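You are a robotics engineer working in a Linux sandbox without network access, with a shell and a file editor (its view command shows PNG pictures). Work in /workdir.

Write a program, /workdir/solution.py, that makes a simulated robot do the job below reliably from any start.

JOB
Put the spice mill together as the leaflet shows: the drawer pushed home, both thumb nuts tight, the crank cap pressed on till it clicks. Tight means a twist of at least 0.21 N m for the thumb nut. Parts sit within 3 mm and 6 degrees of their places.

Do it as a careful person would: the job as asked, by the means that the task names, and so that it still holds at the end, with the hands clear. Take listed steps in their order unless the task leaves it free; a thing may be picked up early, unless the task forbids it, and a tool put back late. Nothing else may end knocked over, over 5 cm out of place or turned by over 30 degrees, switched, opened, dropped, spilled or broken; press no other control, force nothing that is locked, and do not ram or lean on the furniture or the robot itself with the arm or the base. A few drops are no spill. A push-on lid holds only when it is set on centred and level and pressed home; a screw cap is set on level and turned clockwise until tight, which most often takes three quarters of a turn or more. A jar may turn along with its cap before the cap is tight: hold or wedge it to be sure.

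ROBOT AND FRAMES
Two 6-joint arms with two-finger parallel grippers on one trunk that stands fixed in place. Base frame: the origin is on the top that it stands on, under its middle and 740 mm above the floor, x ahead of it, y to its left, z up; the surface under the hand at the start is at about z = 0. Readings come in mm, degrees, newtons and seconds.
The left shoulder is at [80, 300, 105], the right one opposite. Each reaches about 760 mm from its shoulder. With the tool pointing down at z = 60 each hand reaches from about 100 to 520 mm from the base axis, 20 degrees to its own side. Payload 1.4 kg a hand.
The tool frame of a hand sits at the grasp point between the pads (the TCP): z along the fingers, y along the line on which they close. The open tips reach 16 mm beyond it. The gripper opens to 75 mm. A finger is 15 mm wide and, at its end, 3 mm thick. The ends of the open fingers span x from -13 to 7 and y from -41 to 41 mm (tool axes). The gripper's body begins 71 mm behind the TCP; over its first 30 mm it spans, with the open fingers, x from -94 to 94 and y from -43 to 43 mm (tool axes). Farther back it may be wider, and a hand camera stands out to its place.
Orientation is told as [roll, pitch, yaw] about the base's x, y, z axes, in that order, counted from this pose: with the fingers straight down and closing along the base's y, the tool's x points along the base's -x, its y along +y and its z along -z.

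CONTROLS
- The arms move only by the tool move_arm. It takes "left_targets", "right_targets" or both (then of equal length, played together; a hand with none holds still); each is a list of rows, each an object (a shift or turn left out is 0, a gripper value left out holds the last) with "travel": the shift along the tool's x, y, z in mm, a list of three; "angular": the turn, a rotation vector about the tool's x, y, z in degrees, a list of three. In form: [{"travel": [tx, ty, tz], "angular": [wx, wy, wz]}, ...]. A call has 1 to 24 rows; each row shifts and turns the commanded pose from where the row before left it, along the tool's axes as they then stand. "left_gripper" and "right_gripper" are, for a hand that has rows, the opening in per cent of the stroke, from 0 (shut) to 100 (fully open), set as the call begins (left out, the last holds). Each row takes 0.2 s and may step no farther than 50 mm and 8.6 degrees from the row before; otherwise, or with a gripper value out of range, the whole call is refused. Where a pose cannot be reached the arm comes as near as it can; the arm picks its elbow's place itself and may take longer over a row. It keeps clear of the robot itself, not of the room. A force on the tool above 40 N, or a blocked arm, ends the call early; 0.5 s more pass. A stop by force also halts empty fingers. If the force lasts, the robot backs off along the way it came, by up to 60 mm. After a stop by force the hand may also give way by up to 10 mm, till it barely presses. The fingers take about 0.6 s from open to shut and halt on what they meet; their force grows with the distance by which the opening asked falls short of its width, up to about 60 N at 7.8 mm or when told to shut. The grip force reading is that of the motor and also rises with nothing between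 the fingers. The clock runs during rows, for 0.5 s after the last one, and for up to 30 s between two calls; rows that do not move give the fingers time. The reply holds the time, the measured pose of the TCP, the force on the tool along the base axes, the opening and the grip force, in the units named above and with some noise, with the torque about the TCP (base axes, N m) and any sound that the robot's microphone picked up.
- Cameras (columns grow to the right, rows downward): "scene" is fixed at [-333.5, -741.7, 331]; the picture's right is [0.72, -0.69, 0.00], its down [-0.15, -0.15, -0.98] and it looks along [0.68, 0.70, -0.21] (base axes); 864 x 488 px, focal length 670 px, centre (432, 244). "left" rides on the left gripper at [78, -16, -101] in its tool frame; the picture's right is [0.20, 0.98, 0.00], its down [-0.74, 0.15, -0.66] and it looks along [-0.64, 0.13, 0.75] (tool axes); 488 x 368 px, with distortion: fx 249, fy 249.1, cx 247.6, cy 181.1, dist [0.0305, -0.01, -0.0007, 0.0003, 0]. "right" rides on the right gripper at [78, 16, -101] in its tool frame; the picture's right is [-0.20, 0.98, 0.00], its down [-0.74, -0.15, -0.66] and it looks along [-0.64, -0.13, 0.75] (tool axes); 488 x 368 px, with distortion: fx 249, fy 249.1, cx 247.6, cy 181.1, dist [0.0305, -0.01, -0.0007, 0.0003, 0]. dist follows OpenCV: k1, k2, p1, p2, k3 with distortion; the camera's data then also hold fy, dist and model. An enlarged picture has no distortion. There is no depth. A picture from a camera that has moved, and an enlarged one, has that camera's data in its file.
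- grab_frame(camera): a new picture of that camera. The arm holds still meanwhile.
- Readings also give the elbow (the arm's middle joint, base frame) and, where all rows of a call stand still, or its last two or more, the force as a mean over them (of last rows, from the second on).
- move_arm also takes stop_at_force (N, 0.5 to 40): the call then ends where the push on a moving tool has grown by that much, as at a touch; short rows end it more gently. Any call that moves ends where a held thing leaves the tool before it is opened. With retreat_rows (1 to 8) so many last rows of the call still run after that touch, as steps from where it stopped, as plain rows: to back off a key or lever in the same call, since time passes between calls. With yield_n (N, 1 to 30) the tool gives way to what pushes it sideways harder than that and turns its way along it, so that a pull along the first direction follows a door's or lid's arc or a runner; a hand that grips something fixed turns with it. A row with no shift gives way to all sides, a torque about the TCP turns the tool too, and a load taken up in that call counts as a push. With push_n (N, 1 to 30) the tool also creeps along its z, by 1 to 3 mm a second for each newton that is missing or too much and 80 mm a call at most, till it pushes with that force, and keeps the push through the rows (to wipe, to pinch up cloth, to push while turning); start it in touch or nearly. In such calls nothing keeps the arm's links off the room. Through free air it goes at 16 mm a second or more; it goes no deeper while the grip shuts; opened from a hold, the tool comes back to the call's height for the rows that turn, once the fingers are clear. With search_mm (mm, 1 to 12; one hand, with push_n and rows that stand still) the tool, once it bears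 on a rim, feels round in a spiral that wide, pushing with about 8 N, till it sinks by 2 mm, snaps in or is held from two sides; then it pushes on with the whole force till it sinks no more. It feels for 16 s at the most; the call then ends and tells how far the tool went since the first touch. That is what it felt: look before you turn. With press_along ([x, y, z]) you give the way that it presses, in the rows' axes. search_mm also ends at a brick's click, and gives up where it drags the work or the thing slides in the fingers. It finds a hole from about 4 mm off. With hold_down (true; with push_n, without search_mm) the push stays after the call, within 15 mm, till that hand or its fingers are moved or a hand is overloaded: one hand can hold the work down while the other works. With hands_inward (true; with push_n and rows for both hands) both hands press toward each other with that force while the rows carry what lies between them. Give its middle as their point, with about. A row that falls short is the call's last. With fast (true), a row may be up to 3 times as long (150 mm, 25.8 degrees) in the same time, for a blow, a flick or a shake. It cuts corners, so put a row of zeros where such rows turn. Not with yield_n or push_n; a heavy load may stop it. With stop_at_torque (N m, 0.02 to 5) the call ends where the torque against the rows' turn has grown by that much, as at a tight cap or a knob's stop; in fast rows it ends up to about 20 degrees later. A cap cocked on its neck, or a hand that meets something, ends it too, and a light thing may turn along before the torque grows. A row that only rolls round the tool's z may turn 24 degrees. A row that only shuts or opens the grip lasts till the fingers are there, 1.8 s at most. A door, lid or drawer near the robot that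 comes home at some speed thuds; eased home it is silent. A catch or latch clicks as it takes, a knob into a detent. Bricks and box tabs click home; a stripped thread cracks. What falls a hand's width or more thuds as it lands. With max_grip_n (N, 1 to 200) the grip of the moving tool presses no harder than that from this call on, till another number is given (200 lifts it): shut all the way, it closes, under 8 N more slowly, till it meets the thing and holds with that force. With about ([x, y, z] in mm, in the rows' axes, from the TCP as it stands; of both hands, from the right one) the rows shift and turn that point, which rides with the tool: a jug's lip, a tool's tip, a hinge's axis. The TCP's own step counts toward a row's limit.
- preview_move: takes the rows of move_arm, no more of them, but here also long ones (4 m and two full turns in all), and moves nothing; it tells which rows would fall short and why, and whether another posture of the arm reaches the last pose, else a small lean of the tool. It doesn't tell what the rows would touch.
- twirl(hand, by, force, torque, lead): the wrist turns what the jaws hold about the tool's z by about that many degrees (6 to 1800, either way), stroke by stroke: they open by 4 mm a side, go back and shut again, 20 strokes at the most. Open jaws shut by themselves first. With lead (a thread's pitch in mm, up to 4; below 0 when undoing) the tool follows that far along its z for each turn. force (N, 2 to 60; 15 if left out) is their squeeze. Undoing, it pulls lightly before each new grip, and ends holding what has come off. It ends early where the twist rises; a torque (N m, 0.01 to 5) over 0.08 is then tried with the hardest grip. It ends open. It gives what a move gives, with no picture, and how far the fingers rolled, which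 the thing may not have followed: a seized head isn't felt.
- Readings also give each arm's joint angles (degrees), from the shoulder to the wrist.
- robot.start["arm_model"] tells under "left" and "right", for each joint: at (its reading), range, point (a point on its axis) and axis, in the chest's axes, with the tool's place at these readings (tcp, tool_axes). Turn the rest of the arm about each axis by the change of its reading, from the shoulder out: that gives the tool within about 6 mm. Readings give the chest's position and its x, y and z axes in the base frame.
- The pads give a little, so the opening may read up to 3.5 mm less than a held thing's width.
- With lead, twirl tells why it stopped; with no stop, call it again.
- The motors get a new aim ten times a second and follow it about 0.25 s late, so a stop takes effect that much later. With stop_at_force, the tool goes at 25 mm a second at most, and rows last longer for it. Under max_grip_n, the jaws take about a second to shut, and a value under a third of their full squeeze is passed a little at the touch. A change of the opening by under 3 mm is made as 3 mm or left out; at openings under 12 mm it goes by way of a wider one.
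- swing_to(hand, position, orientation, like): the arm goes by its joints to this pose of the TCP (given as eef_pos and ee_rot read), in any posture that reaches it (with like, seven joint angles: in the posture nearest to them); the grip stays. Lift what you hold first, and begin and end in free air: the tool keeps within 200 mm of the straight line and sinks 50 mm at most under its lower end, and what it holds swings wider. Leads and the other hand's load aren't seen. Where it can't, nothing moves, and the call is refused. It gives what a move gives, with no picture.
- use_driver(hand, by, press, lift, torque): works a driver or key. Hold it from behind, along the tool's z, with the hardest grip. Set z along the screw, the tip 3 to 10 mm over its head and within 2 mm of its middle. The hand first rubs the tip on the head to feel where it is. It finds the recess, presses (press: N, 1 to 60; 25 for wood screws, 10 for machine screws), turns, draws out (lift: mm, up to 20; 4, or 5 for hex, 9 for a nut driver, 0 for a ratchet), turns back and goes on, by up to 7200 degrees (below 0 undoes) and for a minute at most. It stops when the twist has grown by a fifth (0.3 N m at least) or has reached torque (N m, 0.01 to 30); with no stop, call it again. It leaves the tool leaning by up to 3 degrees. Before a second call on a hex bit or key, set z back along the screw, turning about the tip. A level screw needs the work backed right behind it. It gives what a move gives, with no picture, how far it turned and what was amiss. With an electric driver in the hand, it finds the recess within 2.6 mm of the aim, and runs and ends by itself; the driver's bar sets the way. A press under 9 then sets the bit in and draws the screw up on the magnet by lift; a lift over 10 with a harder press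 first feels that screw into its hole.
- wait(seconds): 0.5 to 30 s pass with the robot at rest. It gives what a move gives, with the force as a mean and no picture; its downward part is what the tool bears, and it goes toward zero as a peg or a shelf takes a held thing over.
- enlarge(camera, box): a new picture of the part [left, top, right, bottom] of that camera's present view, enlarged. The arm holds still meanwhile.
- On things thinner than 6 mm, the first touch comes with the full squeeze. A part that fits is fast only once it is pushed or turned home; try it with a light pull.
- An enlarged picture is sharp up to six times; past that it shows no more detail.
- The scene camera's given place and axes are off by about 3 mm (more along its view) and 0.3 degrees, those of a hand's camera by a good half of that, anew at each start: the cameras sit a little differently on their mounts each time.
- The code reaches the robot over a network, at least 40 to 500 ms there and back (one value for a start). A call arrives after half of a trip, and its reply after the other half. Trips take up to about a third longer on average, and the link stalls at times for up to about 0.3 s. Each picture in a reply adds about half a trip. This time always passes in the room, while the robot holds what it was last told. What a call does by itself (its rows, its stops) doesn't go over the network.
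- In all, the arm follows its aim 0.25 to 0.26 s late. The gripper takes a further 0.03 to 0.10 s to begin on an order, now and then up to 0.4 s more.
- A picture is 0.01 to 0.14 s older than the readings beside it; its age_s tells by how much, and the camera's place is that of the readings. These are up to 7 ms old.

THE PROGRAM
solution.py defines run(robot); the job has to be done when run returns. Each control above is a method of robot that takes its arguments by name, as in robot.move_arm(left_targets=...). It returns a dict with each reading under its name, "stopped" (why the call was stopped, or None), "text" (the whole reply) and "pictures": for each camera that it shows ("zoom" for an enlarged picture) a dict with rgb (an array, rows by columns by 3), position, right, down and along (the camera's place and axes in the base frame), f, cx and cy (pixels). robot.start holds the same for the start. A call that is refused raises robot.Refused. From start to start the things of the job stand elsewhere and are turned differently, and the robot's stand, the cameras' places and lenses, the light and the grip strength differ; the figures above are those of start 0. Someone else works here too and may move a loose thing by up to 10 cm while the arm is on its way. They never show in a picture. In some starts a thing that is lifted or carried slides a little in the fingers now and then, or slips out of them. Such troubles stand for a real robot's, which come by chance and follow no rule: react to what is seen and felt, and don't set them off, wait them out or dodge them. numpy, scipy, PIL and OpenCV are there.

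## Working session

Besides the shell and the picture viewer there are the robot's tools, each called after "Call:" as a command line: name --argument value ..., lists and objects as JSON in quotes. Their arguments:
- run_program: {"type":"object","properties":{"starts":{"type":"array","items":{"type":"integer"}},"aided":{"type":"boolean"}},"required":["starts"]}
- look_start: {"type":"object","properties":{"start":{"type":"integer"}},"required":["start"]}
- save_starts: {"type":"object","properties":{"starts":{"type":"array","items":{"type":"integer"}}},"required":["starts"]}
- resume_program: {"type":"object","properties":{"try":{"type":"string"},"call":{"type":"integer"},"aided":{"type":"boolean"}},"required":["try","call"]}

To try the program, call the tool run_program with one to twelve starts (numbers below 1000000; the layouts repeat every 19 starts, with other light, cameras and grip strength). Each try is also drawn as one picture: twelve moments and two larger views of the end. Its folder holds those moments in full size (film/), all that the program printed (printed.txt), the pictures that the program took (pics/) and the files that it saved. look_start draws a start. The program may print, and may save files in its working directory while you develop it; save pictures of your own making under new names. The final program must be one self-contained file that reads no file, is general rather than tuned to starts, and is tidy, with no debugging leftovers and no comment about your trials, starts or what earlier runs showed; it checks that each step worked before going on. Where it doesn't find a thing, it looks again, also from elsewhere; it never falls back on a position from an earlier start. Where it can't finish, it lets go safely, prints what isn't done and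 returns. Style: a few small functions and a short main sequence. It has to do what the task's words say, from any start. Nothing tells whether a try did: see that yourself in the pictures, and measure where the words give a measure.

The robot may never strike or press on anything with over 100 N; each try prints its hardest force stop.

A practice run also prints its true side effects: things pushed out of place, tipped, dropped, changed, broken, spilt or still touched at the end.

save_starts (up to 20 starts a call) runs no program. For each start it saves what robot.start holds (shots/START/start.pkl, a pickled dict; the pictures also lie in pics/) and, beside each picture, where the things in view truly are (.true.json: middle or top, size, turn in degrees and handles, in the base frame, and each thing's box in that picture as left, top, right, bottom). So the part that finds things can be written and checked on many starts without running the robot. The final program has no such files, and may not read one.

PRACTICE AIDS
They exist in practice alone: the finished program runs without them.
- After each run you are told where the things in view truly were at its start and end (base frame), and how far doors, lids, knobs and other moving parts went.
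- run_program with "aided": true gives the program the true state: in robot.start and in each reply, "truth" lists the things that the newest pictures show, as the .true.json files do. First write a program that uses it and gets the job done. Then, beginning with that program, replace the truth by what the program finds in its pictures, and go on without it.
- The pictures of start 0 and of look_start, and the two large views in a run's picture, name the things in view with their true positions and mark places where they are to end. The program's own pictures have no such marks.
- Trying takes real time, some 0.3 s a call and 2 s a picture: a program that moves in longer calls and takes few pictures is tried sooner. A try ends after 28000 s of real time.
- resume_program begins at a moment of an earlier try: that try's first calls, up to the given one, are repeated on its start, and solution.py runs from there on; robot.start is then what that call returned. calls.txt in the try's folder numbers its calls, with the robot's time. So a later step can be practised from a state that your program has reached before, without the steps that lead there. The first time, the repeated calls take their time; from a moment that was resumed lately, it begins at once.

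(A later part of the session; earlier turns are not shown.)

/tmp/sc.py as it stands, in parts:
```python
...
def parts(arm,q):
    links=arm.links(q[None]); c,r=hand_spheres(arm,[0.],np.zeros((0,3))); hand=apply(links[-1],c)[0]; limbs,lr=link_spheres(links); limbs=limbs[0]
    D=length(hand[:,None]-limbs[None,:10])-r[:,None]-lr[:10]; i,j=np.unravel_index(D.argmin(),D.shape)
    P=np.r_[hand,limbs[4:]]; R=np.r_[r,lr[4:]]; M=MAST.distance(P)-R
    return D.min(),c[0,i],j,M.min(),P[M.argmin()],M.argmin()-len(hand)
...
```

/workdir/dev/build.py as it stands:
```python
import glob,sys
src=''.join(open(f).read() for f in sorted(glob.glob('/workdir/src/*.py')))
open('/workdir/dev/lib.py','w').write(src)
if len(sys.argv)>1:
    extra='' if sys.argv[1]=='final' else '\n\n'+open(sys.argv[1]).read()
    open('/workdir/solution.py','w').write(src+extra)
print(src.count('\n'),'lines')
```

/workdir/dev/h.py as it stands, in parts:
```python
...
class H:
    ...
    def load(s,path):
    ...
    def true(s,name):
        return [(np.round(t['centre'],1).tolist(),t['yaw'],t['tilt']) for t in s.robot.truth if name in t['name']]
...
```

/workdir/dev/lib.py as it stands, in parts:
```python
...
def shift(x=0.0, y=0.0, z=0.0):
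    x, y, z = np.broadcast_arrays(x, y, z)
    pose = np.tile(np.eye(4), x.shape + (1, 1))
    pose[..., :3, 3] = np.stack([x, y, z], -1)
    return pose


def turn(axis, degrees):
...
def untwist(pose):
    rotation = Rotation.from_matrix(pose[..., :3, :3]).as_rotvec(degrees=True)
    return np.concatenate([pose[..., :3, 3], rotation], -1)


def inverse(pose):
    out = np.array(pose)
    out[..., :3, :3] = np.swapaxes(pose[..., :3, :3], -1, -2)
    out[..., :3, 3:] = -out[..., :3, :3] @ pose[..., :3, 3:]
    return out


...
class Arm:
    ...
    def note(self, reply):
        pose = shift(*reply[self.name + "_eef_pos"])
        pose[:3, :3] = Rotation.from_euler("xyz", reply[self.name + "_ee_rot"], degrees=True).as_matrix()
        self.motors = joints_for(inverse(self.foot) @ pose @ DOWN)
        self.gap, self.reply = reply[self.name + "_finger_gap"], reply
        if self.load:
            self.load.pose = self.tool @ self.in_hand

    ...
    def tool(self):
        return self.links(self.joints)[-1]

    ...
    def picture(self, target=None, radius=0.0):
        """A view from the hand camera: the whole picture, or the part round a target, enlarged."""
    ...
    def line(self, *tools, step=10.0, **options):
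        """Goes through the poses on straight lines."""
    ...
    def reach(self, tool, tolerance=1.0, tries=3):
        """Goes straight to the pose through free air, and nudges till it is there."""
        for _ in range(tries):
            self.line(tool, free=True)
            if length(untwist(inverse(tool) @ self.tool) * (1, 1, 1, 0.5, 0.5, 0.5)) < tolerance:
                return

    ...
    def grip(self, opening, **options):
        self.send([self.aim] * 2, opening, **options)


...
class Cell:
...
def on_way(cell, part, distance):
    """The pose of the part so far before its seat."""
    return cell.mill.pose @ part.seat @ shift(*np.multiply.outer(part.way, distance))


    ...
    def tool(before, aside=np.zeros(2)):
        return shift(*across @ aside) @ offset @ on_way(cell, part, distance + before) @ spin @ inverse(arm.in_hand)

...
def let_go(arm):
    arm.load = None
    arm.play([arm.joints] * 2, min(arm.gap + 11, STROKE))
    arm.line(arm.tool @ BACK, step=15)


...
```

Call:
resume_program --try "023_start3" --call 388 --aided true

```text
start 3: the program ran to its end; ended at 1028 s after 124 calls; force stops 0; side effects: none; picture: runs/027_start3/film.png
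truly, at the start (base frame, mm): spice drawer middle [311.0, 249.0, 35.0], turned -173.0 degrees; brass bush middle [244.0, 164.0, 21.0], turned 32.0 degrees; burr shaft middle [504.0, 207.0, 78.0], turned 145.0 degrees; ring burr middle [454.0, 339.0, 31.0], turned 116.0 degrees; copper hopper middle [358.0, 142.0, 36.0], turned 109.0 degrees; black pillar middle [465.0, -374.0, 48.0], turned -90.0 degrees; black pillar middle [465.0, -434.0, 48.0], turned -90.0 degrees; bridge bar middle [265.0, -325.0, 24.0], turned -90.0 degrees; white spacer middle [365.0, -446.0, 19.0], turned 159.0 degrees; red grind ring middle [216.0, -303.0, 15.0], turned -52.0 degrees; mill crank middle [400.0, -314.0, 41.0], turned -90.0 degrees; thumb nut middle [479.0, -247.0, 19.0], turned 161.0 degrees; thumb nut middle [447.0, -298.0, 19.0], turned -18.0 degrees; red crank cap middle [308.0, -456.0, 21.0], turned 112.0 degrees; cream burr board middle [368.0, 251.0, 14.0], turned -87.0 degrees; cream parts board middle [365.0, -355.0, 13.0], turned -90.0 degrees
truly, at the end (base frame, mm): spice drawer middle [360.0, -39.0, 35.0], turned -92.0 degrees; burr shaft middle [388.0, -40.0, 133.0], turned 134.0 degrees; ring burr middle [388.0, -40.0, 91.0], turned 89.0 degrees; copper hopper middle [389.0, -40.0, 128.0], turned 59.0 degrees; black pillar middle [389.0, 9.0, 116.0], turned -91.0 degrees; black pillar middle [387.0, -88.0, 116.0], turned -1.0 degrees; bridge bar middle [387.0, -40.0, 156.0], turned -92.0 degrees; white spacer middle [365.0, -446.0, 19.0], turned 159.0 degrees; red grind ring middle [216.0, -303.0, 15.0], turned -52.0 degrees; mill crank middle [400.0, -314.0, 41.0], turned -90.0 degrees; thumb nut middle [389.0, 8.0, 167.0], turned 114.0 degrees; thumb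 nut middle [447.0, -298.0, 19.0], turned -18.0 degrees; red crank cap middle [308.0, -456.0, 21.0], turned 112.0 degrees; mill body middle [371.0, -39.0, 87.0], turned -91.0 degrees; cream burr board middle [368.0, 251.0, 14.0], turned -87.0 degrees; mill leaflet middle [634.0, -60.0, 133.0], turned -91.0 degrees
```

```bash
cd /workdir; ls runs | tail -1; tail -n +22 runs/027*/notes.txt | cut -c1-260 | sed 's/(\[447.[^)]*)//'; tail -3 runs/027*/printed.txt
```

```text
027_start3
442 turned [ -0.3  -0.6  -4.7  0.  -0.1 -104.5] [-1.8 0.9 0.2] 5.00  26.40 45.60 
445 turned [ -0.2  -0.3  -5.6  0.6  0.2 -105. ] [-4.5 2.1 -0.6] 6.00  26.70 50.60 
448 turned [ -0.2  -0.5  -4.9  0.2  0.2 -104.4] [-1.9 0.3 0.4] 5.00  26.70 50.10 
451 turned [ -0.2  -0.1  -6.5  0.4  0.4 -104.5] [-2.4 -0.3 0.2] 5.00  27.00 50.50 
454 turned [ -0.5  -1.6  -5.6  -0.1  0.6 -104.4] [-2.1 0.8 0.8] 12.00  26.10 54.80 
457 turned [ -0.5  -1.6  -5.5  -0.4  0.4 -104.4] [-2.7 0.5 0.1] 10.00  26.10 55.20 
460 turned [ -0.8  -2.2  -5.8  -0.3  0.4 -104.5] [-3.6 0.9 0.4] 9.00  26.10 54.90 
463 turned [ -0.9  -2.8  -5.8  -0.4  0.5 -104.5] [-3.2 0.1 0.6] 11.00  26.10 54.40 
466 turned [ -0.5  -2.2  -5.7  -0.7  0.4 -103.7] [-1.7 0.3 -0.1] 30.00  26.70 55.00 
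469 turned [ -0.7  -3.5  -6.9  -0.6  0.5 -103.9] [-3.4 0.8 -0.3] 28.00  26.70 49.70 
472 turned [ -0.9  -3.3  -6.8  -0.4  0.6 -104.1] [-4.7 0. -1. ] 31.00  26.70 49.90 
473 == saved y cpu 5 real 555 clock 980.10
475 again [-1. -0.6 -7.1 0.7 0.  0.1] [-0.7 2.6 -0.3] -4.00  26.70 48.80 
476 a2 [ 0.4 0.3 -6.9 0.7 0.1 -1. ] [ 0.4 -2.7 2.6] 19.00  26.70 48.50 
477 a4 [ 0.5 0.1 -6.9 0.7 0.1 -2.9] [-1.4 -0.5 2.2] 7.00  26.40 47.80 
478 a6 [ 1.1 0.1 -6.8 0.8 0.2 -4.8] [-1.4 0.  1.2] 7.00  26.10 46.70 
479 a8 [ 1.5 -0. -6.8 0.7 0.2 -6.9] [-0.4 -2.4 1.9] 7.00  26.10 45.80 
481 a10 [ 1.7 -0.1 -6.5 0.7 0.2 -8.7] [ 0.5 -2.7 2.4] 24.00 [([389.0, 8.0, 167.0], 146.0, 0), , ([371.0, -39.0, 87.0], -91.0, 0)] 26.10 46.20 
482 a12 [ 1.4 -0.3 -6.5  0.6  0.2 -11.2] [ 0.8 -0.8 2.4] 15.00  26.10 45.70 
483 a14 [ 1.5 -0.4 -6.7  0.7  0.2 -12.8] [ 0.1 -0.3 2.5] 10.00  26.10 46.10 
484 a16 [ 1.4 -0.6 -6.8  0.7  0.1 -14.8] [ 0.4 -0.7 2.3] 11.00  26.10 45.70 
485 a18 [ 1.3 -0.3 -6.8  0.6  0.1 -16.6] [-1.4 0.1 3.1] 10.00  26.10 45.50 
487 a20 [ 1.3 -0.4 -6.7  0.4  0.3 -18.4] [-0.1 -1.6 2.7] 29.00 [([389.0, 8.0, 167.0], 138.0, 0), , ([371.0, -39.0, 87.0], -91.0, 0)] 26.10 45.80 
488 a22 [ 1.3 -0.9 -6.9 -0.  -0.1 -20.3] [-0.6 -0.3 -0.2] 35.00  25.80 45.40 
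489 a24 [ 1.3 -1.1 -7.1 -0.2  0.1 -21.6] [-2.3 -0.3 2. ] 51.00  26.10 45.30 
490 a26 [ 1.6 -1.4 -6.9 -0.6 -0. -23.5] [-0.1 -1.  1.3] 55.00  26.10 46.00 
491 a28 [ 2.  -1.7 -6.9 -0.7  0.2 -25. ] [-0.2 -3.7 2. ] 70.00  26.10 46.20 
493 a30 [ 2.3 -1.9 -7.  -0.9  0.3 -27. ] [-1.6 -0.9 2. ] 57.00 [([389.0, 8.0, 167.0], 137.0, 0), , ([371.0, -39.0, 87.0], -91.0, 0)] 26.10 46.50 
494 a32 [ 2.5 -2.2 -7.  -0.8  0.4 -29.6] [-0.9 0.3 2.6] 25.00  26.40 47.60 
495 a34 [ 2.2 -2.4 -6.8 -0.5  0.4 -32.4] [ 0.6 -1.  2.2] 21.00  26.40 47.40 
496 a36 [ 2.1 -2.4 -6.9 -0.4  0.4 -33.9] [0. 0.3 2.1] 14.00  26.40 46.80 
497 a38 [ 1.9 -2.7 -6.8 -0.4  0.4 -36.3] [-0.6 -0.2 2.1] 17.00  26.40 47.30 
499 a40 [ 2.1 -2.6 -6.7 -0.4  0.2 -38.6] [ 0.4 -0.1 1.2] 14.00 [([389.0, 8.0, 167.0], 127.0, 0), , ([371.0, -39.0, 87.0], -91.0, 0)] 26.40 47.10 
500 a42 [ 2.1 -2.8 -6.8 -0.4  0.3 -40.4] [0.2 0.9 1.9] 19.00  26.40 47.50 
501 a44 [ 1.5 -3.1 -6.8 -0.4  0.3 -42.6] [ 1.4 -0.3 0.3] 13.00  26.40 47.40 
502 a46 [ 2.1 -2.8 -6.8 -0.4  0.3 -44.5] [-0.6 -0.6 2.2] 25.00  26.40 47.50 
503 a48 [ 1.3 -3.4 -6.9 -0.4  0.3 -46.6] [ 0. -0.4 2.1] 12.00  26.40 47.60 
505 a50 [ 1.7 -3.1 -6.9 -0.4  0.4 -48.2] [ 0.2 -0.5 1.3] 16.00 [([389.0, 8.0, 167.0], 117.0, 0), , ([371.0, -39.0, 87.0], -91.0, 0)] 26.40 47.00 
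506 a52 [ 1.7 -3.1 -6.8 -0.4  0.4 -50.3] [ 1.4 -1.6 1.9] 32.00  26.40 47.50 
507 a54 [ 1.9 -3.3 -6.9 -0.6  0.5 -51.9] [-0.1 -2.7 -0.2] 58.00  26.40 47.40 
508 a56 [ 1.7 -3.4 -7.  -0.6  0.6 -53.3] [-0.8 -0.1 -0.1] 57.00  26.40 48.70 
509 a58 [ 2.1 -3.2 -6.7 -0.7  0.6 -55.5] [ 0.1 -2.9 1.4] 64.00  26.70 49.40 
```

```bash
cd /workdir; ls runs/027*/pics | tail -12 | tr '\n' ' '; grep -ihoE '.{30}(hear|sound|click|crack|thud).{40}' runs/02[2-7]*/texts.txt | head; python3 - <<'E'
import json,glob,cv2,numpy as np
fs=sorted(glob.glob('/workdir/runs/027*/pics/*left.png'))[-6:]
ims=[cv2.resize(cv2.imread(f)[60:220,150:350][::-1,::-1],None,fx=2.5,fy=2.5,interpolation=cv2.INTER_CUBIC) for f in fs]
cv2.imwrite('/tmp/a.png',np.vstack([np.hstack(ims[:3]),np.hstack(ims[3:])]))
t=json.load(open('/workdir/shots/3/pics/000_right.true.json'))
print([x for x in t['things'] if 'nut' in x['name']][:1], t.keys())
E
```

```text
535_left.json 535_left.png 541_left.json 541_left.png 547_left.json 547_left.png 553_left.json 553_left.png 559_left.json 559_left.png 566_left.json 566_left.png [{'name': 'thumb nut', 'centre': [479.0, -247.0, 19.0], 'size': [28.0, 27.0, 14.0], 'yaw': 161.0, 'tilt': 0, 'foot_top_z': [12.0, 26.0], 'box': [471, 233, 497, 252]}] dict_keys(['time_s', 'things'])
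```

View /tmp/a.png

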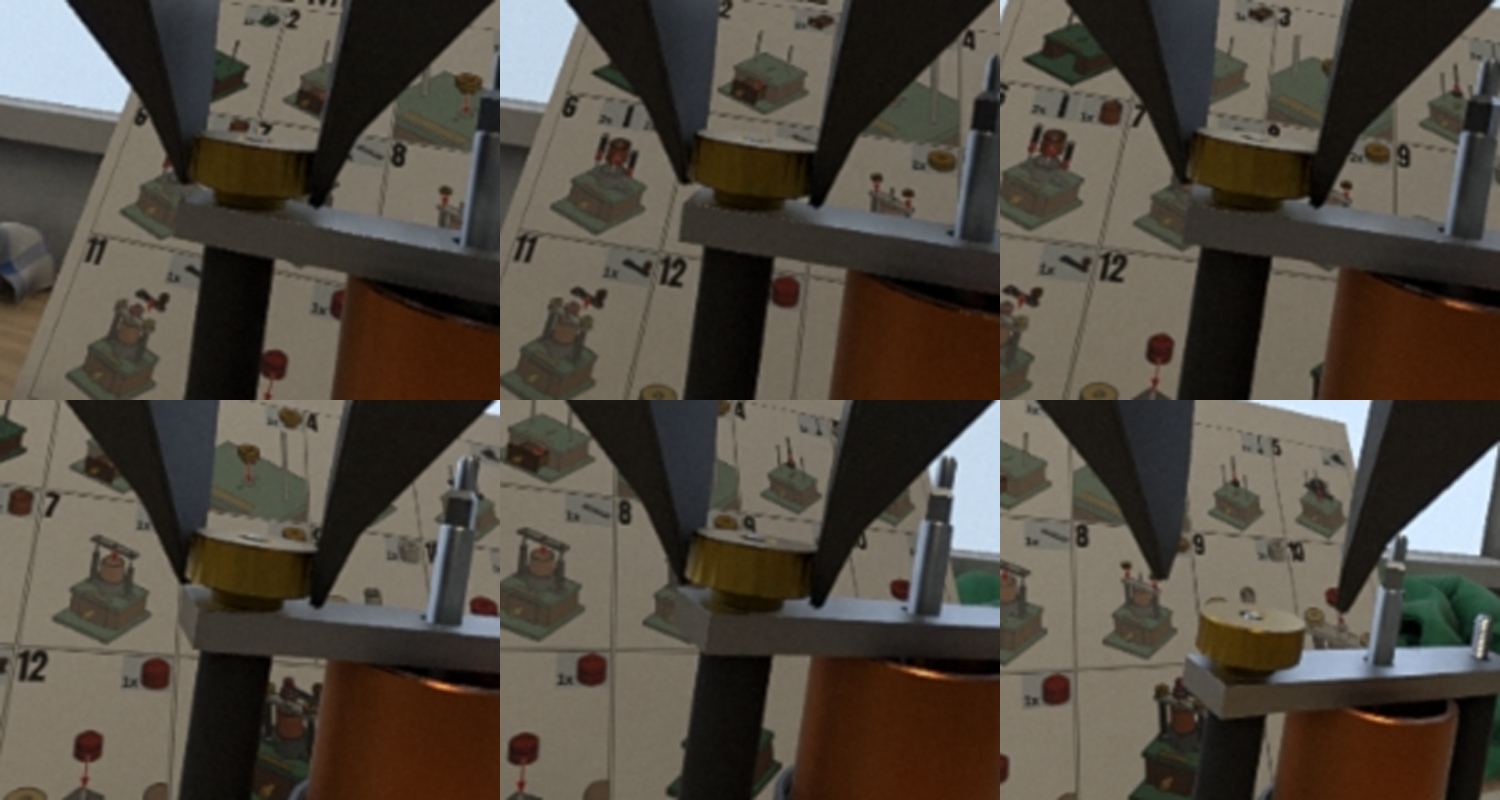

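```bash
cd /workdir; cat > dev/t9.py <<'E'
def run(robot):
    import sys,traceback; sys.path.insert(0,'/workdir/dev')
    import h
    H=h.H(globals(),robot); cell=H.load('/workdir/runs/027_start3/state_y.pkl')
    part=cell.parts[8]; arm=cell.arms[0]; P=on_way(cell,part,5)@part.spins[1]; span=105
    arm.in_hand=inverse(part.grasps[32])
    T=lambda z,a=0:shift(z=z)@P@turn(Z,-a)@inverse(arm.in_hand)
    rel=lambda:untwist(inverse(P)@arm.tool@arm.in_hand)
    def tell(tag):
        arm.picture(part.middle,60)
        note(tag,rel()[[0,1,2,5]],arm.reply[arm.name+'_force'],arm.reply[arm.name+'_ft_torque'][2]*100,[t[1] for t in H.true('nut')+H.true('mill body') if t[0][2]>50],arm.gap,arm.reply['text'].split('chest axes')[-1][55:])
    z=-2.5
    arm.line(T(z,span),opening=40); arm.reach(T(z,span)); tell('start')
    for k in range(2):
        arm.grip(18); arm.line(*[T(z,a) for a in range(span,-1,-15)],step=24); tell('loosened')
        if k==0: arm.line(*[T(z,a) for a in range(0,span+1,15)],step=24,opening=40)
    for k in range(4):
        for a in range(15,span+1,15): arm.line(T(z,a),step=9); tell(f'a{a}')
        arm.grip(40); arm.line(*[T(z,a) for a in range(span,-1,-15)],step=24); arm.reach(T(z,0)); arm.grip(18); tell('again')
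    let_go(arm); arm.picture()
E
python3 dev/build.py dev/t9.py
```

```text
1184 lines
```

Call:
resume_program --try "027_start3" --call 473 --aided true

```text
start 3: the program crashed; ended at 997 s after 8 calls; force stops 0; side effects: none; picture: runs/028_start3/film.png
truly, at the start (base frame, mm): spice drawer middle [311.0, 249.0, 35.0], turned -173.0 degrees; brass bush middle [244.0, 164.0, 21.0], turned 32.0 degrees; burr shaft middle [504.0, 207.0, 78.0], turned 145.0 degrees; ring burr middle [454.0, 339.0, 31.0], turned 116.0 degrees; copper hopper middle [358.0, 142.0, 36.0], turned 109.0 degrees; black pillar middle [465.0, -374.0, 48.0], turned -90.0 degrees; black pillar middle [465.0, -434.0, 48.0], turned -90.0 degrees; bridge bar middle [265.0, -325.0, 24.0], turned -90.0 degrees; white spacer middle [365.0, -446.0, 19.0], turned 159.0 degrees; red grind ring middle [216.0, -303.0, 15.0], turned -52.0 degrees; mill crank middle [400.0, -314.0, 41.0], turned -90.0 degrees; thumb nut middle [479.0, -247.0, 19.0], turned 161.0 degrees; thumb nut middle [447.0, -298.0, 19.0], turned -18.0 degrees; red crank cap middle [308.0, -456.0, 21.0], turned 112.0 degrees; cream burr board middle [368.0, 251.0, 14.0], turned -87.0 degrees; cream parts board middle [365.0, -355.0, 13.0], turned -90.0 degrees
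truly, at the end (base frame, mm): spice drawer middle [360.0, -39.0, 35.0], turned -92.0 degrees; burr shaft middle [388.0, -40.0, 133.0], turned 134.0 degrees; ring burr middle [388.0, -40.0, 91.0], turned 89.0 degrees; copper hopper middle [389.0, -40.0, 128.0], turned 59.0 degrees; black pillar middle [389.0, 9.0, 116.0], turned -91.0 degrees; black pillar middle [387.0, -88.0, 116.0], turned -1.0 degrees; bridge bar middle [388.0, -39.0, 156.0], turned -92.0 degrees; white spacer middle [365.0, -446.0, 19.0], turned 159.0 degrees; red grind ring middle [216.0, -303.0, 15.0], turned -52.0 degrees; mill crank middle [400.0, -314.0, 41.0], turned -90.0 degrees; thumb nut middle [389.0, 8.0, 167.0], turned 150.0 degrees; thumb nut middle [447.0, -298.0, 19.0], turned -18.0 degrees; red crank cap middle [308.0, -456.0, 21.0], turned 112.0 degrees; mill body middle [371.0, -39.0, 87.0], turned -91.0 degrees; mill leaflet middle [634.0, -60.0, 133.0], turned -91.0 degrees; cream burr board middle [368.0, 251.0, 14.0], turned -87.0 degrees
Traceback (most recent call last):
  File "solution.py", line 1201, in run
    arm.grip(18); arm.line(*[T(z,a) for a in range(span,-1,-15)],step=24); tell('loosened')
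                  ~~~~~~~~^^^^^^^^^^^^^^^^^^^^^^^^^^^^^^^^^^^^^^^^^^^^^^^
  File "solution.py", line 592, in line
    self.play(path, **options)
    ~~~~~~~~~^^^^^^^^^^^^^^^^^
  File "/workdir/dev/h.py", line 10, in logged
    d=np.sign(np.diff([a.joints,*path],axis=0)[-1].round(1)); play(a,path,*x,**k)
                                                              ~~~~^^^^^^^^^^^^^^^
  File "solution.py", line 564, in play
    self.send([*np.linspace(self.aim, aims[0], int(abs(aims[0] - self.aim).max() / 3) + 3)[1:-1], *aims],
    ~~~~~~~~~^^^^^^^^^^^^^^^^^^^^^^^^^^^^^^^^^^^^^^^^^^^^^^^^^^^^^^^^^^^^^^^^^^^^^^^^^^^^^^^^^^^^^^^^^^^^
  File "solution.py", line 550, in send
    raise Trouble(f"the {self.name} arm stopped: {reply['stopped'] or 'out of reach'}")
<run_path>.Trouble: the left arm stopped: stopped in row 11 (left hand): the held thing left the tool; the commanded pose is now the measured one
```

```bash
cd /workdir; cat runs/028*/notes.txt | cut -c1-200; tail -3 runs/028*/printed.txt
```

```text
479 start [ -0.6  -2.  -3.6 -105. ] [ 1.6 -0.4 0.5] -1.00 [150. -91.] 39.70 
  File "solution.py", line 550, in send
    raise Trouble(f"the {self.name} arm stopped: {reply['stopped'] or 'out of reach'}")
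<run_path>.Trouble: the left arm stopped: stopped in row 11 (left hand): the held thing left the tool; the commanded pose is now the measured one
```

```bash
cd /workdir && wc -l src/*.py dev/*.py && cat src/10_geometry.py src/20_models.py
```

```text
   196 src/10_geometry.py
    65 src/20_models.py
   135 src/30_vision.py
   213 src/40_arm.py
    57 src/45_parts.py
   160 src/50_cell.py
   102 src/60_calibrate.py
    59 src/70_plan.py
   197 src/80_handle.py
    40 dev/armfit.py
    24 dev/armfit2.py
    21 dev/armfit3.py
    91 dev/basic.py
     7 dev/build.py
    10 dev/cal0.py
     6 dev/cat.py
    40 dev/dbg.py
    45 dev/h.py
  1184 dev/lib.py
    32 dev/metro.py
    66 dev/metro2.py
     7 dev/mill0.py
     9 dev/show.py
    21 dev/t1.py
    48 dev/t2.py
    16 dev/t3.py
    13 dev/t4.py
    11 dev/t5.py
    23 dev/t6.py
    29 dev/t7.py
    37 dev/t8.py
    20 dev/t9.py
    19 dev/truth.py
    11 dev/view.py
   118 dev/vis0.py
    34 dev/why.py
  3166 total
"""Puts the spice mill together with two arms and their hand cameras.

The arms are calibrated on the mill body, the parts are found by fitting their models to picture
edges, and each part is then picked, measured in the hand, lined up, put in place and checked.
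Units are mm and degrees; poses are 4 x 4 matrices in the base frame, often stacked in arrays.
"""
import cv2
import numpy as np
from scipy.optimize import least_squares
from scipy.spatial import ConvexHull
from scipy.spatial.transform import Rotation

X, Y, Z = 0, 1, 2
UP = np.array([0.0, 0.0, 1.0])
RANDOM = np.random.default_rng(0)


class Trouble(Exception):
    """An attempt did not work out; the step may be tried again."""


# ---------------------------------------------------------------- geometry

def shift(x=0.0, y=0.0, z=0.0):
    x, y, z = np.broadcast_arrays(x, y, z)
    pose = np.tile(np.eye(4), x.shape + (1, 1))
    pose[..., :3, 3] = np.stack([x, y, z], -1)
    return pose


def turn(axis, degrees):
    angle = np.radians(degrees)
    pose = np.tile(np.eye(4), np.shape(angle) + (1, 1))
    i, j = (axis + 1) % 3, (axis + 2) % 3
    pose[..., i, i] = pose[..., j, j] = np.cos(angle)
    pose[..., j, i], pose[..., i, j] = np.sin(angle), -np.sin(angle)
    return pose


def twist(motion, centre=(0, 0, 0)):
    """The pose that turns about centre by the rotation vector motion[3:] and shifts by motion[:3]."""
    pose = np.eye(4)
    pose[:3, :3] = Rotation.from_rotvec(motion[3:], degrees=True).as_matrix()
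    pose[:3, 3] = np.add(motion[:3], centre) - pose[:3, :3] @ centre
    return pose


def untwist(pose):
    rotation = Rotation.from_matrix(pose[..., :3, :3]).as_rotvec(degrees=True)
    return np.concatenate([pose[..., :3, 3], rotation], -1)


def inverse(pose):
    out = np.array(pose)
    out[..., :3, :3] = np.swapaxes(pose[..., :3, :3], -1, -2)
    out[..., :3, 3:] = -out[..., :3, :3] @ pose[..., :3, 3:]
    return out


def apply(pose, points):
    points = np.asarray(points, float)
    if points.ndim == 1:
        return pose[..., :3, :3] @ points + pose[..., :3, 3]
    return points @ np.swapaxes(pose[..., :3, :3], -1, -2) + pose[..., None, :3, 3]


def length(vectors):
    return np.linalg.norm(vectors, axis=-1)


def unit(vectors):
    return vectors / (length(vectors)[..., None] + 1e-12)


def angle_between(a, b):
    return np.degrees(np.arccos(np.clip((unit(a) * unit(b)).sum(-1), -1, 1)))


def swing(a, b, centre=(0, 0, 0)):
    """The least turn about centre that takes direction a to direction b."""
    return twist(np.r_[0, 0, 0, unit(np.cross(a, b) + 1e-9) * angle_between(a, b)], centre)


def combine(*stacks):
    """All products of one pose from each stack."""
    poses = np.eye(4)[None]
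    for stack in stacks:
        poses = (poses[:, None] @ np.reshape(stack, (-1, 4, 4))[None]).reshape(-1, 4, 4)
    return poses


def box(x0, x1, y0, y1, z0, z1):
    return np.array([(x, y, z) for x in (x0, x1) for y in (y0, y1) for z in (z0, z1)], float)


def lathe(*profile, x=0.0, y=0.0):
    """Corners of a convex turned piece, from pairs of radius and height."""
    angles = np.radians(np.arange(0, 360, 10))
    return np.concatenate([np.c_[x + r * np.cos(angles), y + r * np.sin(angles), np.full(36, z)]
                           for r, z in profile])


def cylinder(radius, z0, z1, x=0.0, y=0.0):
    return lathe((radius, z0), (radius, z1), x=x, y=y)


class Shape:
    """Convex pieces less convex bores, with points along the edges that a camera may see."""

    def __init__(self, pieces, bores=(), step=1.5):
        self.pieces = list(pieces)
        hulls = [ConvexHull(corners) for corners in [*pieces, *bores]]
        planes = [np.unique(hull.equations.round(6) + 0.0, axis=0) for hull in hulls]
        self.solids, self.bores = planes[:len(pieces)], planes[len(pieces):]
        corners = np.concatenate(self.pieces)
        self.low, self.high = corners.min(0), corners.max(0)
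        self.middle, self.size = (self.low + self.high) / 2, length(self.high - self.low)
        rows = np.concatenate([self.edge_rows(hull, i >= len(pieces), step) for i, hull in enumerate(hulls)])
        rows = rows[abs(self.distance(rows[:, :3])) < 0.05]
        self.points, self.tangents, self.face_a, self.face_b = np.split(rows[:, :12], 4, axis=1)
        self.in_bore, self.sharp = rows[:, 12] > 0, (self.face_a * self.face_b).sum(1) < 0.85

    @staticmethod
    def edge_rows(hull, is_bore, step):
        rows, normals = [], hull.equations[:, :3]
        for i, neighbours in enumerate(hull.neighbors):
            for corner, j in enumerate(neighbours):
                if i < j and normals[i] @ normals[j] < (0.85 if is_bore else 0.99999):
                    a, b = hull.points[np.delete(hull.simplices[i], corner)]
                    count = max(1, round(length(b - a) / step))
                    rest = np.r_[unit(b - a), normals[i], normals[j], is_bore]
                    along = (np.arange(count)[:, None] + 0.5) / count
                    rows.append(np.c_[a + (b - a) * along, np.tile(rest, (count, 1))])
        return np.concatenate(rows)

    def distance(self, points):
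        def outside(planes):
            return (points @ planes[:, :3].T + planes[:, 3]).max(1)
        distance = np.min([outside(planes) for planes in self.solids], 0)
        for planes in self.bores:
            distance = np.maximum(distance, -outside(planes))
        return distance

    def hides(self, eye, points, grow=-0.12):
        """Which of the points the shape hides from the eye."""
        def span(planes, grow):
            rate = (points - eye) @ planes[:, :3].T + 1e-12
            meet = -(planes[:, :3] @ eye + planes[:, 3] - grow) / rate
            return np.where(rate < 0, meet, 0).max(1).clip(0), np.where(rate > 0, meet, 1).min(1).clip(None, 1)
        gaps = [span(planes, -grow) for planes in self.bores]
        hidden = np.zeros(len(points), bool)
        for planes in self.solids:
            enter, leave = span(planes, grow)
            for gap_start, gap_end in gaps + gaps:
                enter = np.where((gap_start <= enter) & (gap_end > enter), gap_end, enter)
            hidden |= enter < leave
        return hidden

    def outline(self, eye, most=700):
        """Indices of the edge points that show as lines from the eye."""
        front_a, front_b = (((eye - self.points) * face).sum(1) > 0 for face in (self.face_a, self.face_b))
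        index = np.flatnonzero(self.in_bore | (front_a != front_b) | (self.sharp & front_a))
        index = index[np.linspace(0, len(index) - 1, min(most, len(index))).astype(int)]
        return index[~self.hides(eye, self.points[index])]

    def cloud(self, spacing):
        """Points spread over the edges, for collision tests."""
        return self.points[np.unique((self.points / spacing).round(), axis=0, return_index=True)[1]]


class Body:
    """A shape at a pose."""

    def __init__(self, shape, pose):
        self.shape, self.pose = shape, pose

    @property
    def middle(self):
        return apply(self.pose, self.shape.middle)

    def distance(self, points, within=60.0):
        """Distance of the points from the body, exact only when it is less than within."""
        local = apply(inverse(self.pose), points)
        distance = np.maximum(self.shape.low - local, local - self.shape.high).max(-1)
        near = distance < within
        if near.any():
            distance[near] = self.shape.distance(local[near])
        return distance

    def hides(self, eye, points, grow=-0.12):
        back = inverse(self.pose)
        rays = unit(points - eye)
        near = length(np.cross(self.middle - eye, rays)) < self.shape.size / 2 + abs(grow)
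        if near.any():
            near[near] = self.shape.hides(apply(back, eye), apply(back, points[near]), grow)
        return near


# ---------------------------------------------------------------- models

ROD_Y, ROD_TOP, SHAFT_TOP, DECK, BOARD_TOP = 48.0, 175.0, 199.0, 72.0, 12.0
RODS = (ROD_Y, -ROD_Y)


def drum(radius, z0, z1, bevel=0.5):
    return lathe((radius - bevel, z0), (radius, z0 + bevel), (radius, z1 - bevel), (radius - bevel, z1))


def mouth(radius, z, depth):
    """The chamfer of a bore that goes on from height z in the direction of depth."""
    return lathe((radius + abs(depth), z), (radius, z + depth))


def tube(radius, bore, height):
    return Shape([drum(radius, 0, height)], [cylinder(bore, 0, height), mouth(bore, 0, 1), mouth(bore, height, -1)])


MILL = Shape(
    [box(-54.9, 54.9, -65.9, 65.9, 62.2, DECK), box(-94.4, 60.9, -71.4, 71.4, 3.2, 11.3),
     box(-51.4, 51.4, 30.5, 61.7, 11.3, 62.2), box(-51.4, 51.4, -61.7, -30.5, 11.3, 62.2),
     box(-50.75, -36.6, -35.2, 35.2, 71, DECK + 0.04), *(cylinder(2.75, DECK, ROD_TOP - 0.3, y=y) for y in RODS)],
    [cylinder(7.05, 62.2, DECK), *(cylinder(2.6, 62.2, DECK, x=x) for x in (15.5, -15.5))], step=2)
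DRAWER = Shape(
    [box(0, 86.5, -28.2, 28.2, 0, 35.5), box(-5.6, 0, -35.7, 35.7, 0, 45.6),
     *(apply(shift(z=25.8) @ turn(Y, -90), piece)
       for piece in (cylinder(4.7, 5.6, 19), lathe((4.7, 18.2), (8.7, 21.8), (8.7, 35), (7.8, 36))))],
    [box(4.2, 83.3, -24.2, 24.2, 3, 35.5)], step=2)
BUSH = Shape([drum(6.5, 0, 9), drum(12, 8, 17)], [cylinder(4.3, 0, 17), mouth(4.3, 17, -1.2)], step=1)
SHAFT = Shape([lathe((2.7, 0), (4, 1.7), (4, 14)), lathe((16, 14), (6.6, 36)), cylinder(4, 36, 115.5),
               cylinder(3.4, 115.5, 122), lathe((2.45, 122), (2.45, 130.7), (1.5, 132))], step=1)
SQUARE = Shape([cylinder(4, 105, 115.5), box(-2.85, 2.85, -2.85, 2.85, 115.5, 122)], step=0.4)
BURR = Shape([drum(29, 0, 38), box(-11, 11, -60, 60, 0, 8)],
             [cylinder(19.9, 0, 38), cylinder(26, 32, 38), *(cylinder(3.75, 0, 8, y=y) for y in RODS)])
HOPPER = Shape([drum(25.3, 0, 48)], [cylinder(22.1, 0, 48)])
PILLAR, SPACER, RING = tube(8, 3.5, 72), tube(9, 4.5, 14), tube(17, 4.5, 9)
BRIDGE = Shape([box(-11, 11, -60, 60, 0, 8)], [cylinder(4.5, 0, 8), *(cylinder(3.5, 0, 8, y=y) for y in RODS)])
NUT = Shape([drum(8, 0, 5), drum(14, 4, 14)], [cylinder(3.3, 0, 14), mouth(3.3, 0, 1), mouth(3.3, 14, -1)], step=1)
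CRANK = Shape([box(-11, 11, -11, 11, 0, 8), box(-7, 7, -77, -10, 0, 8), cylinder(5, 8, 16, y=-69.3),
               lathe((5, 14.5), (11.7, 26), (11.7, 34.6), (10.7, 37.8), (3.8, 42), y=-69.3)],
              [box(-3.3, 3.3, -3.3, 3.3, 0, 8)])
CAP = Shape([lathe((9.5, 0), (10, 0.5), (10, 13), (5, 17))], [cylinder(2.9, 0, 9), mouth(2.9, 0, 1)], step=1)

BOARD = box(-145, 145, -120, 120, 2, BOARD_TOP)
BURR_BOARD = Shape([BOARD, cylinder(11.6, BOARD_TOP, 20.3, -90, -70), cylinder(9, BOARD_TOP, 28, 90, -70)], step=4)
PARTS_BOARD = Shape([BOARD, *(box(x - 20, x + 20, y - 3.8, y + 3.8, BOARD_TOP, 20)
                              for x, y in ((-100, 60), (-100, 0), (35, 55), (35, -5))),
                     *(cylinder(2.75, BOARD_TOP, 40, 100, y) for y in (-20, -80))], step=4)
UNSEEN = Shape([box(110, 600, -750, 750, 0, 150)], step=99)
BACKDROP = Shape([np.array([(x + 0.5 * z, y, z) for x in (140, 400) for y in (-600, 600) for z in (0, 330)])], step=99)
STAND = Shape([cylinder(58, 0, 120), np.r_[cylinder(32, 90, 100), cylinder(32, 540, 550, x=-160)],
               *(box(12, 108, y - 112, y + 112, 0, 22) for y in (300, -300))], step=99)

FINGER_Z, FINGER_BACK, FINGER_THICK = (-80, -50, -33, -10, 16), (-98, -98, -60, -30, -6), (25, 25, 18, 7, 2.2)
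FINGER_RIBS = [box(x, 6, 0, thick, z, z) for z, x, thick in zip(FINGER_Z, FINGER_BACK, FINGER_THICK)]
FINGERS = [Shape([np.concatenate(ribs) * (1, side, 1) for ribs in (FINGER_RIBS[:4], FINGER_RIBS[3:])], step=99)
           for side in (1, -1)]
PALM = Shape([box(-98, 7, -43, 43, -90, -57)], step=99)
LIMBS = [Shape(pieces, step=99) for pieces in (
    [box(-70, 50, -50, 50, -105, 50)], [box(-45, 45, -45, 45, -264, 45)],
    [np.r_[box(-92, -12, -40, 40, -250, -215), box(-42, 42, -42, 42, 0, 42)]], [box(-110, 42, -42, 42, -74, 42)],
    [cylinder(38, -205, -90, x=-44), box(-108, 0, -24, 24, -124, -90), box(0, 108, -38, 38, -132, -84)])]
```

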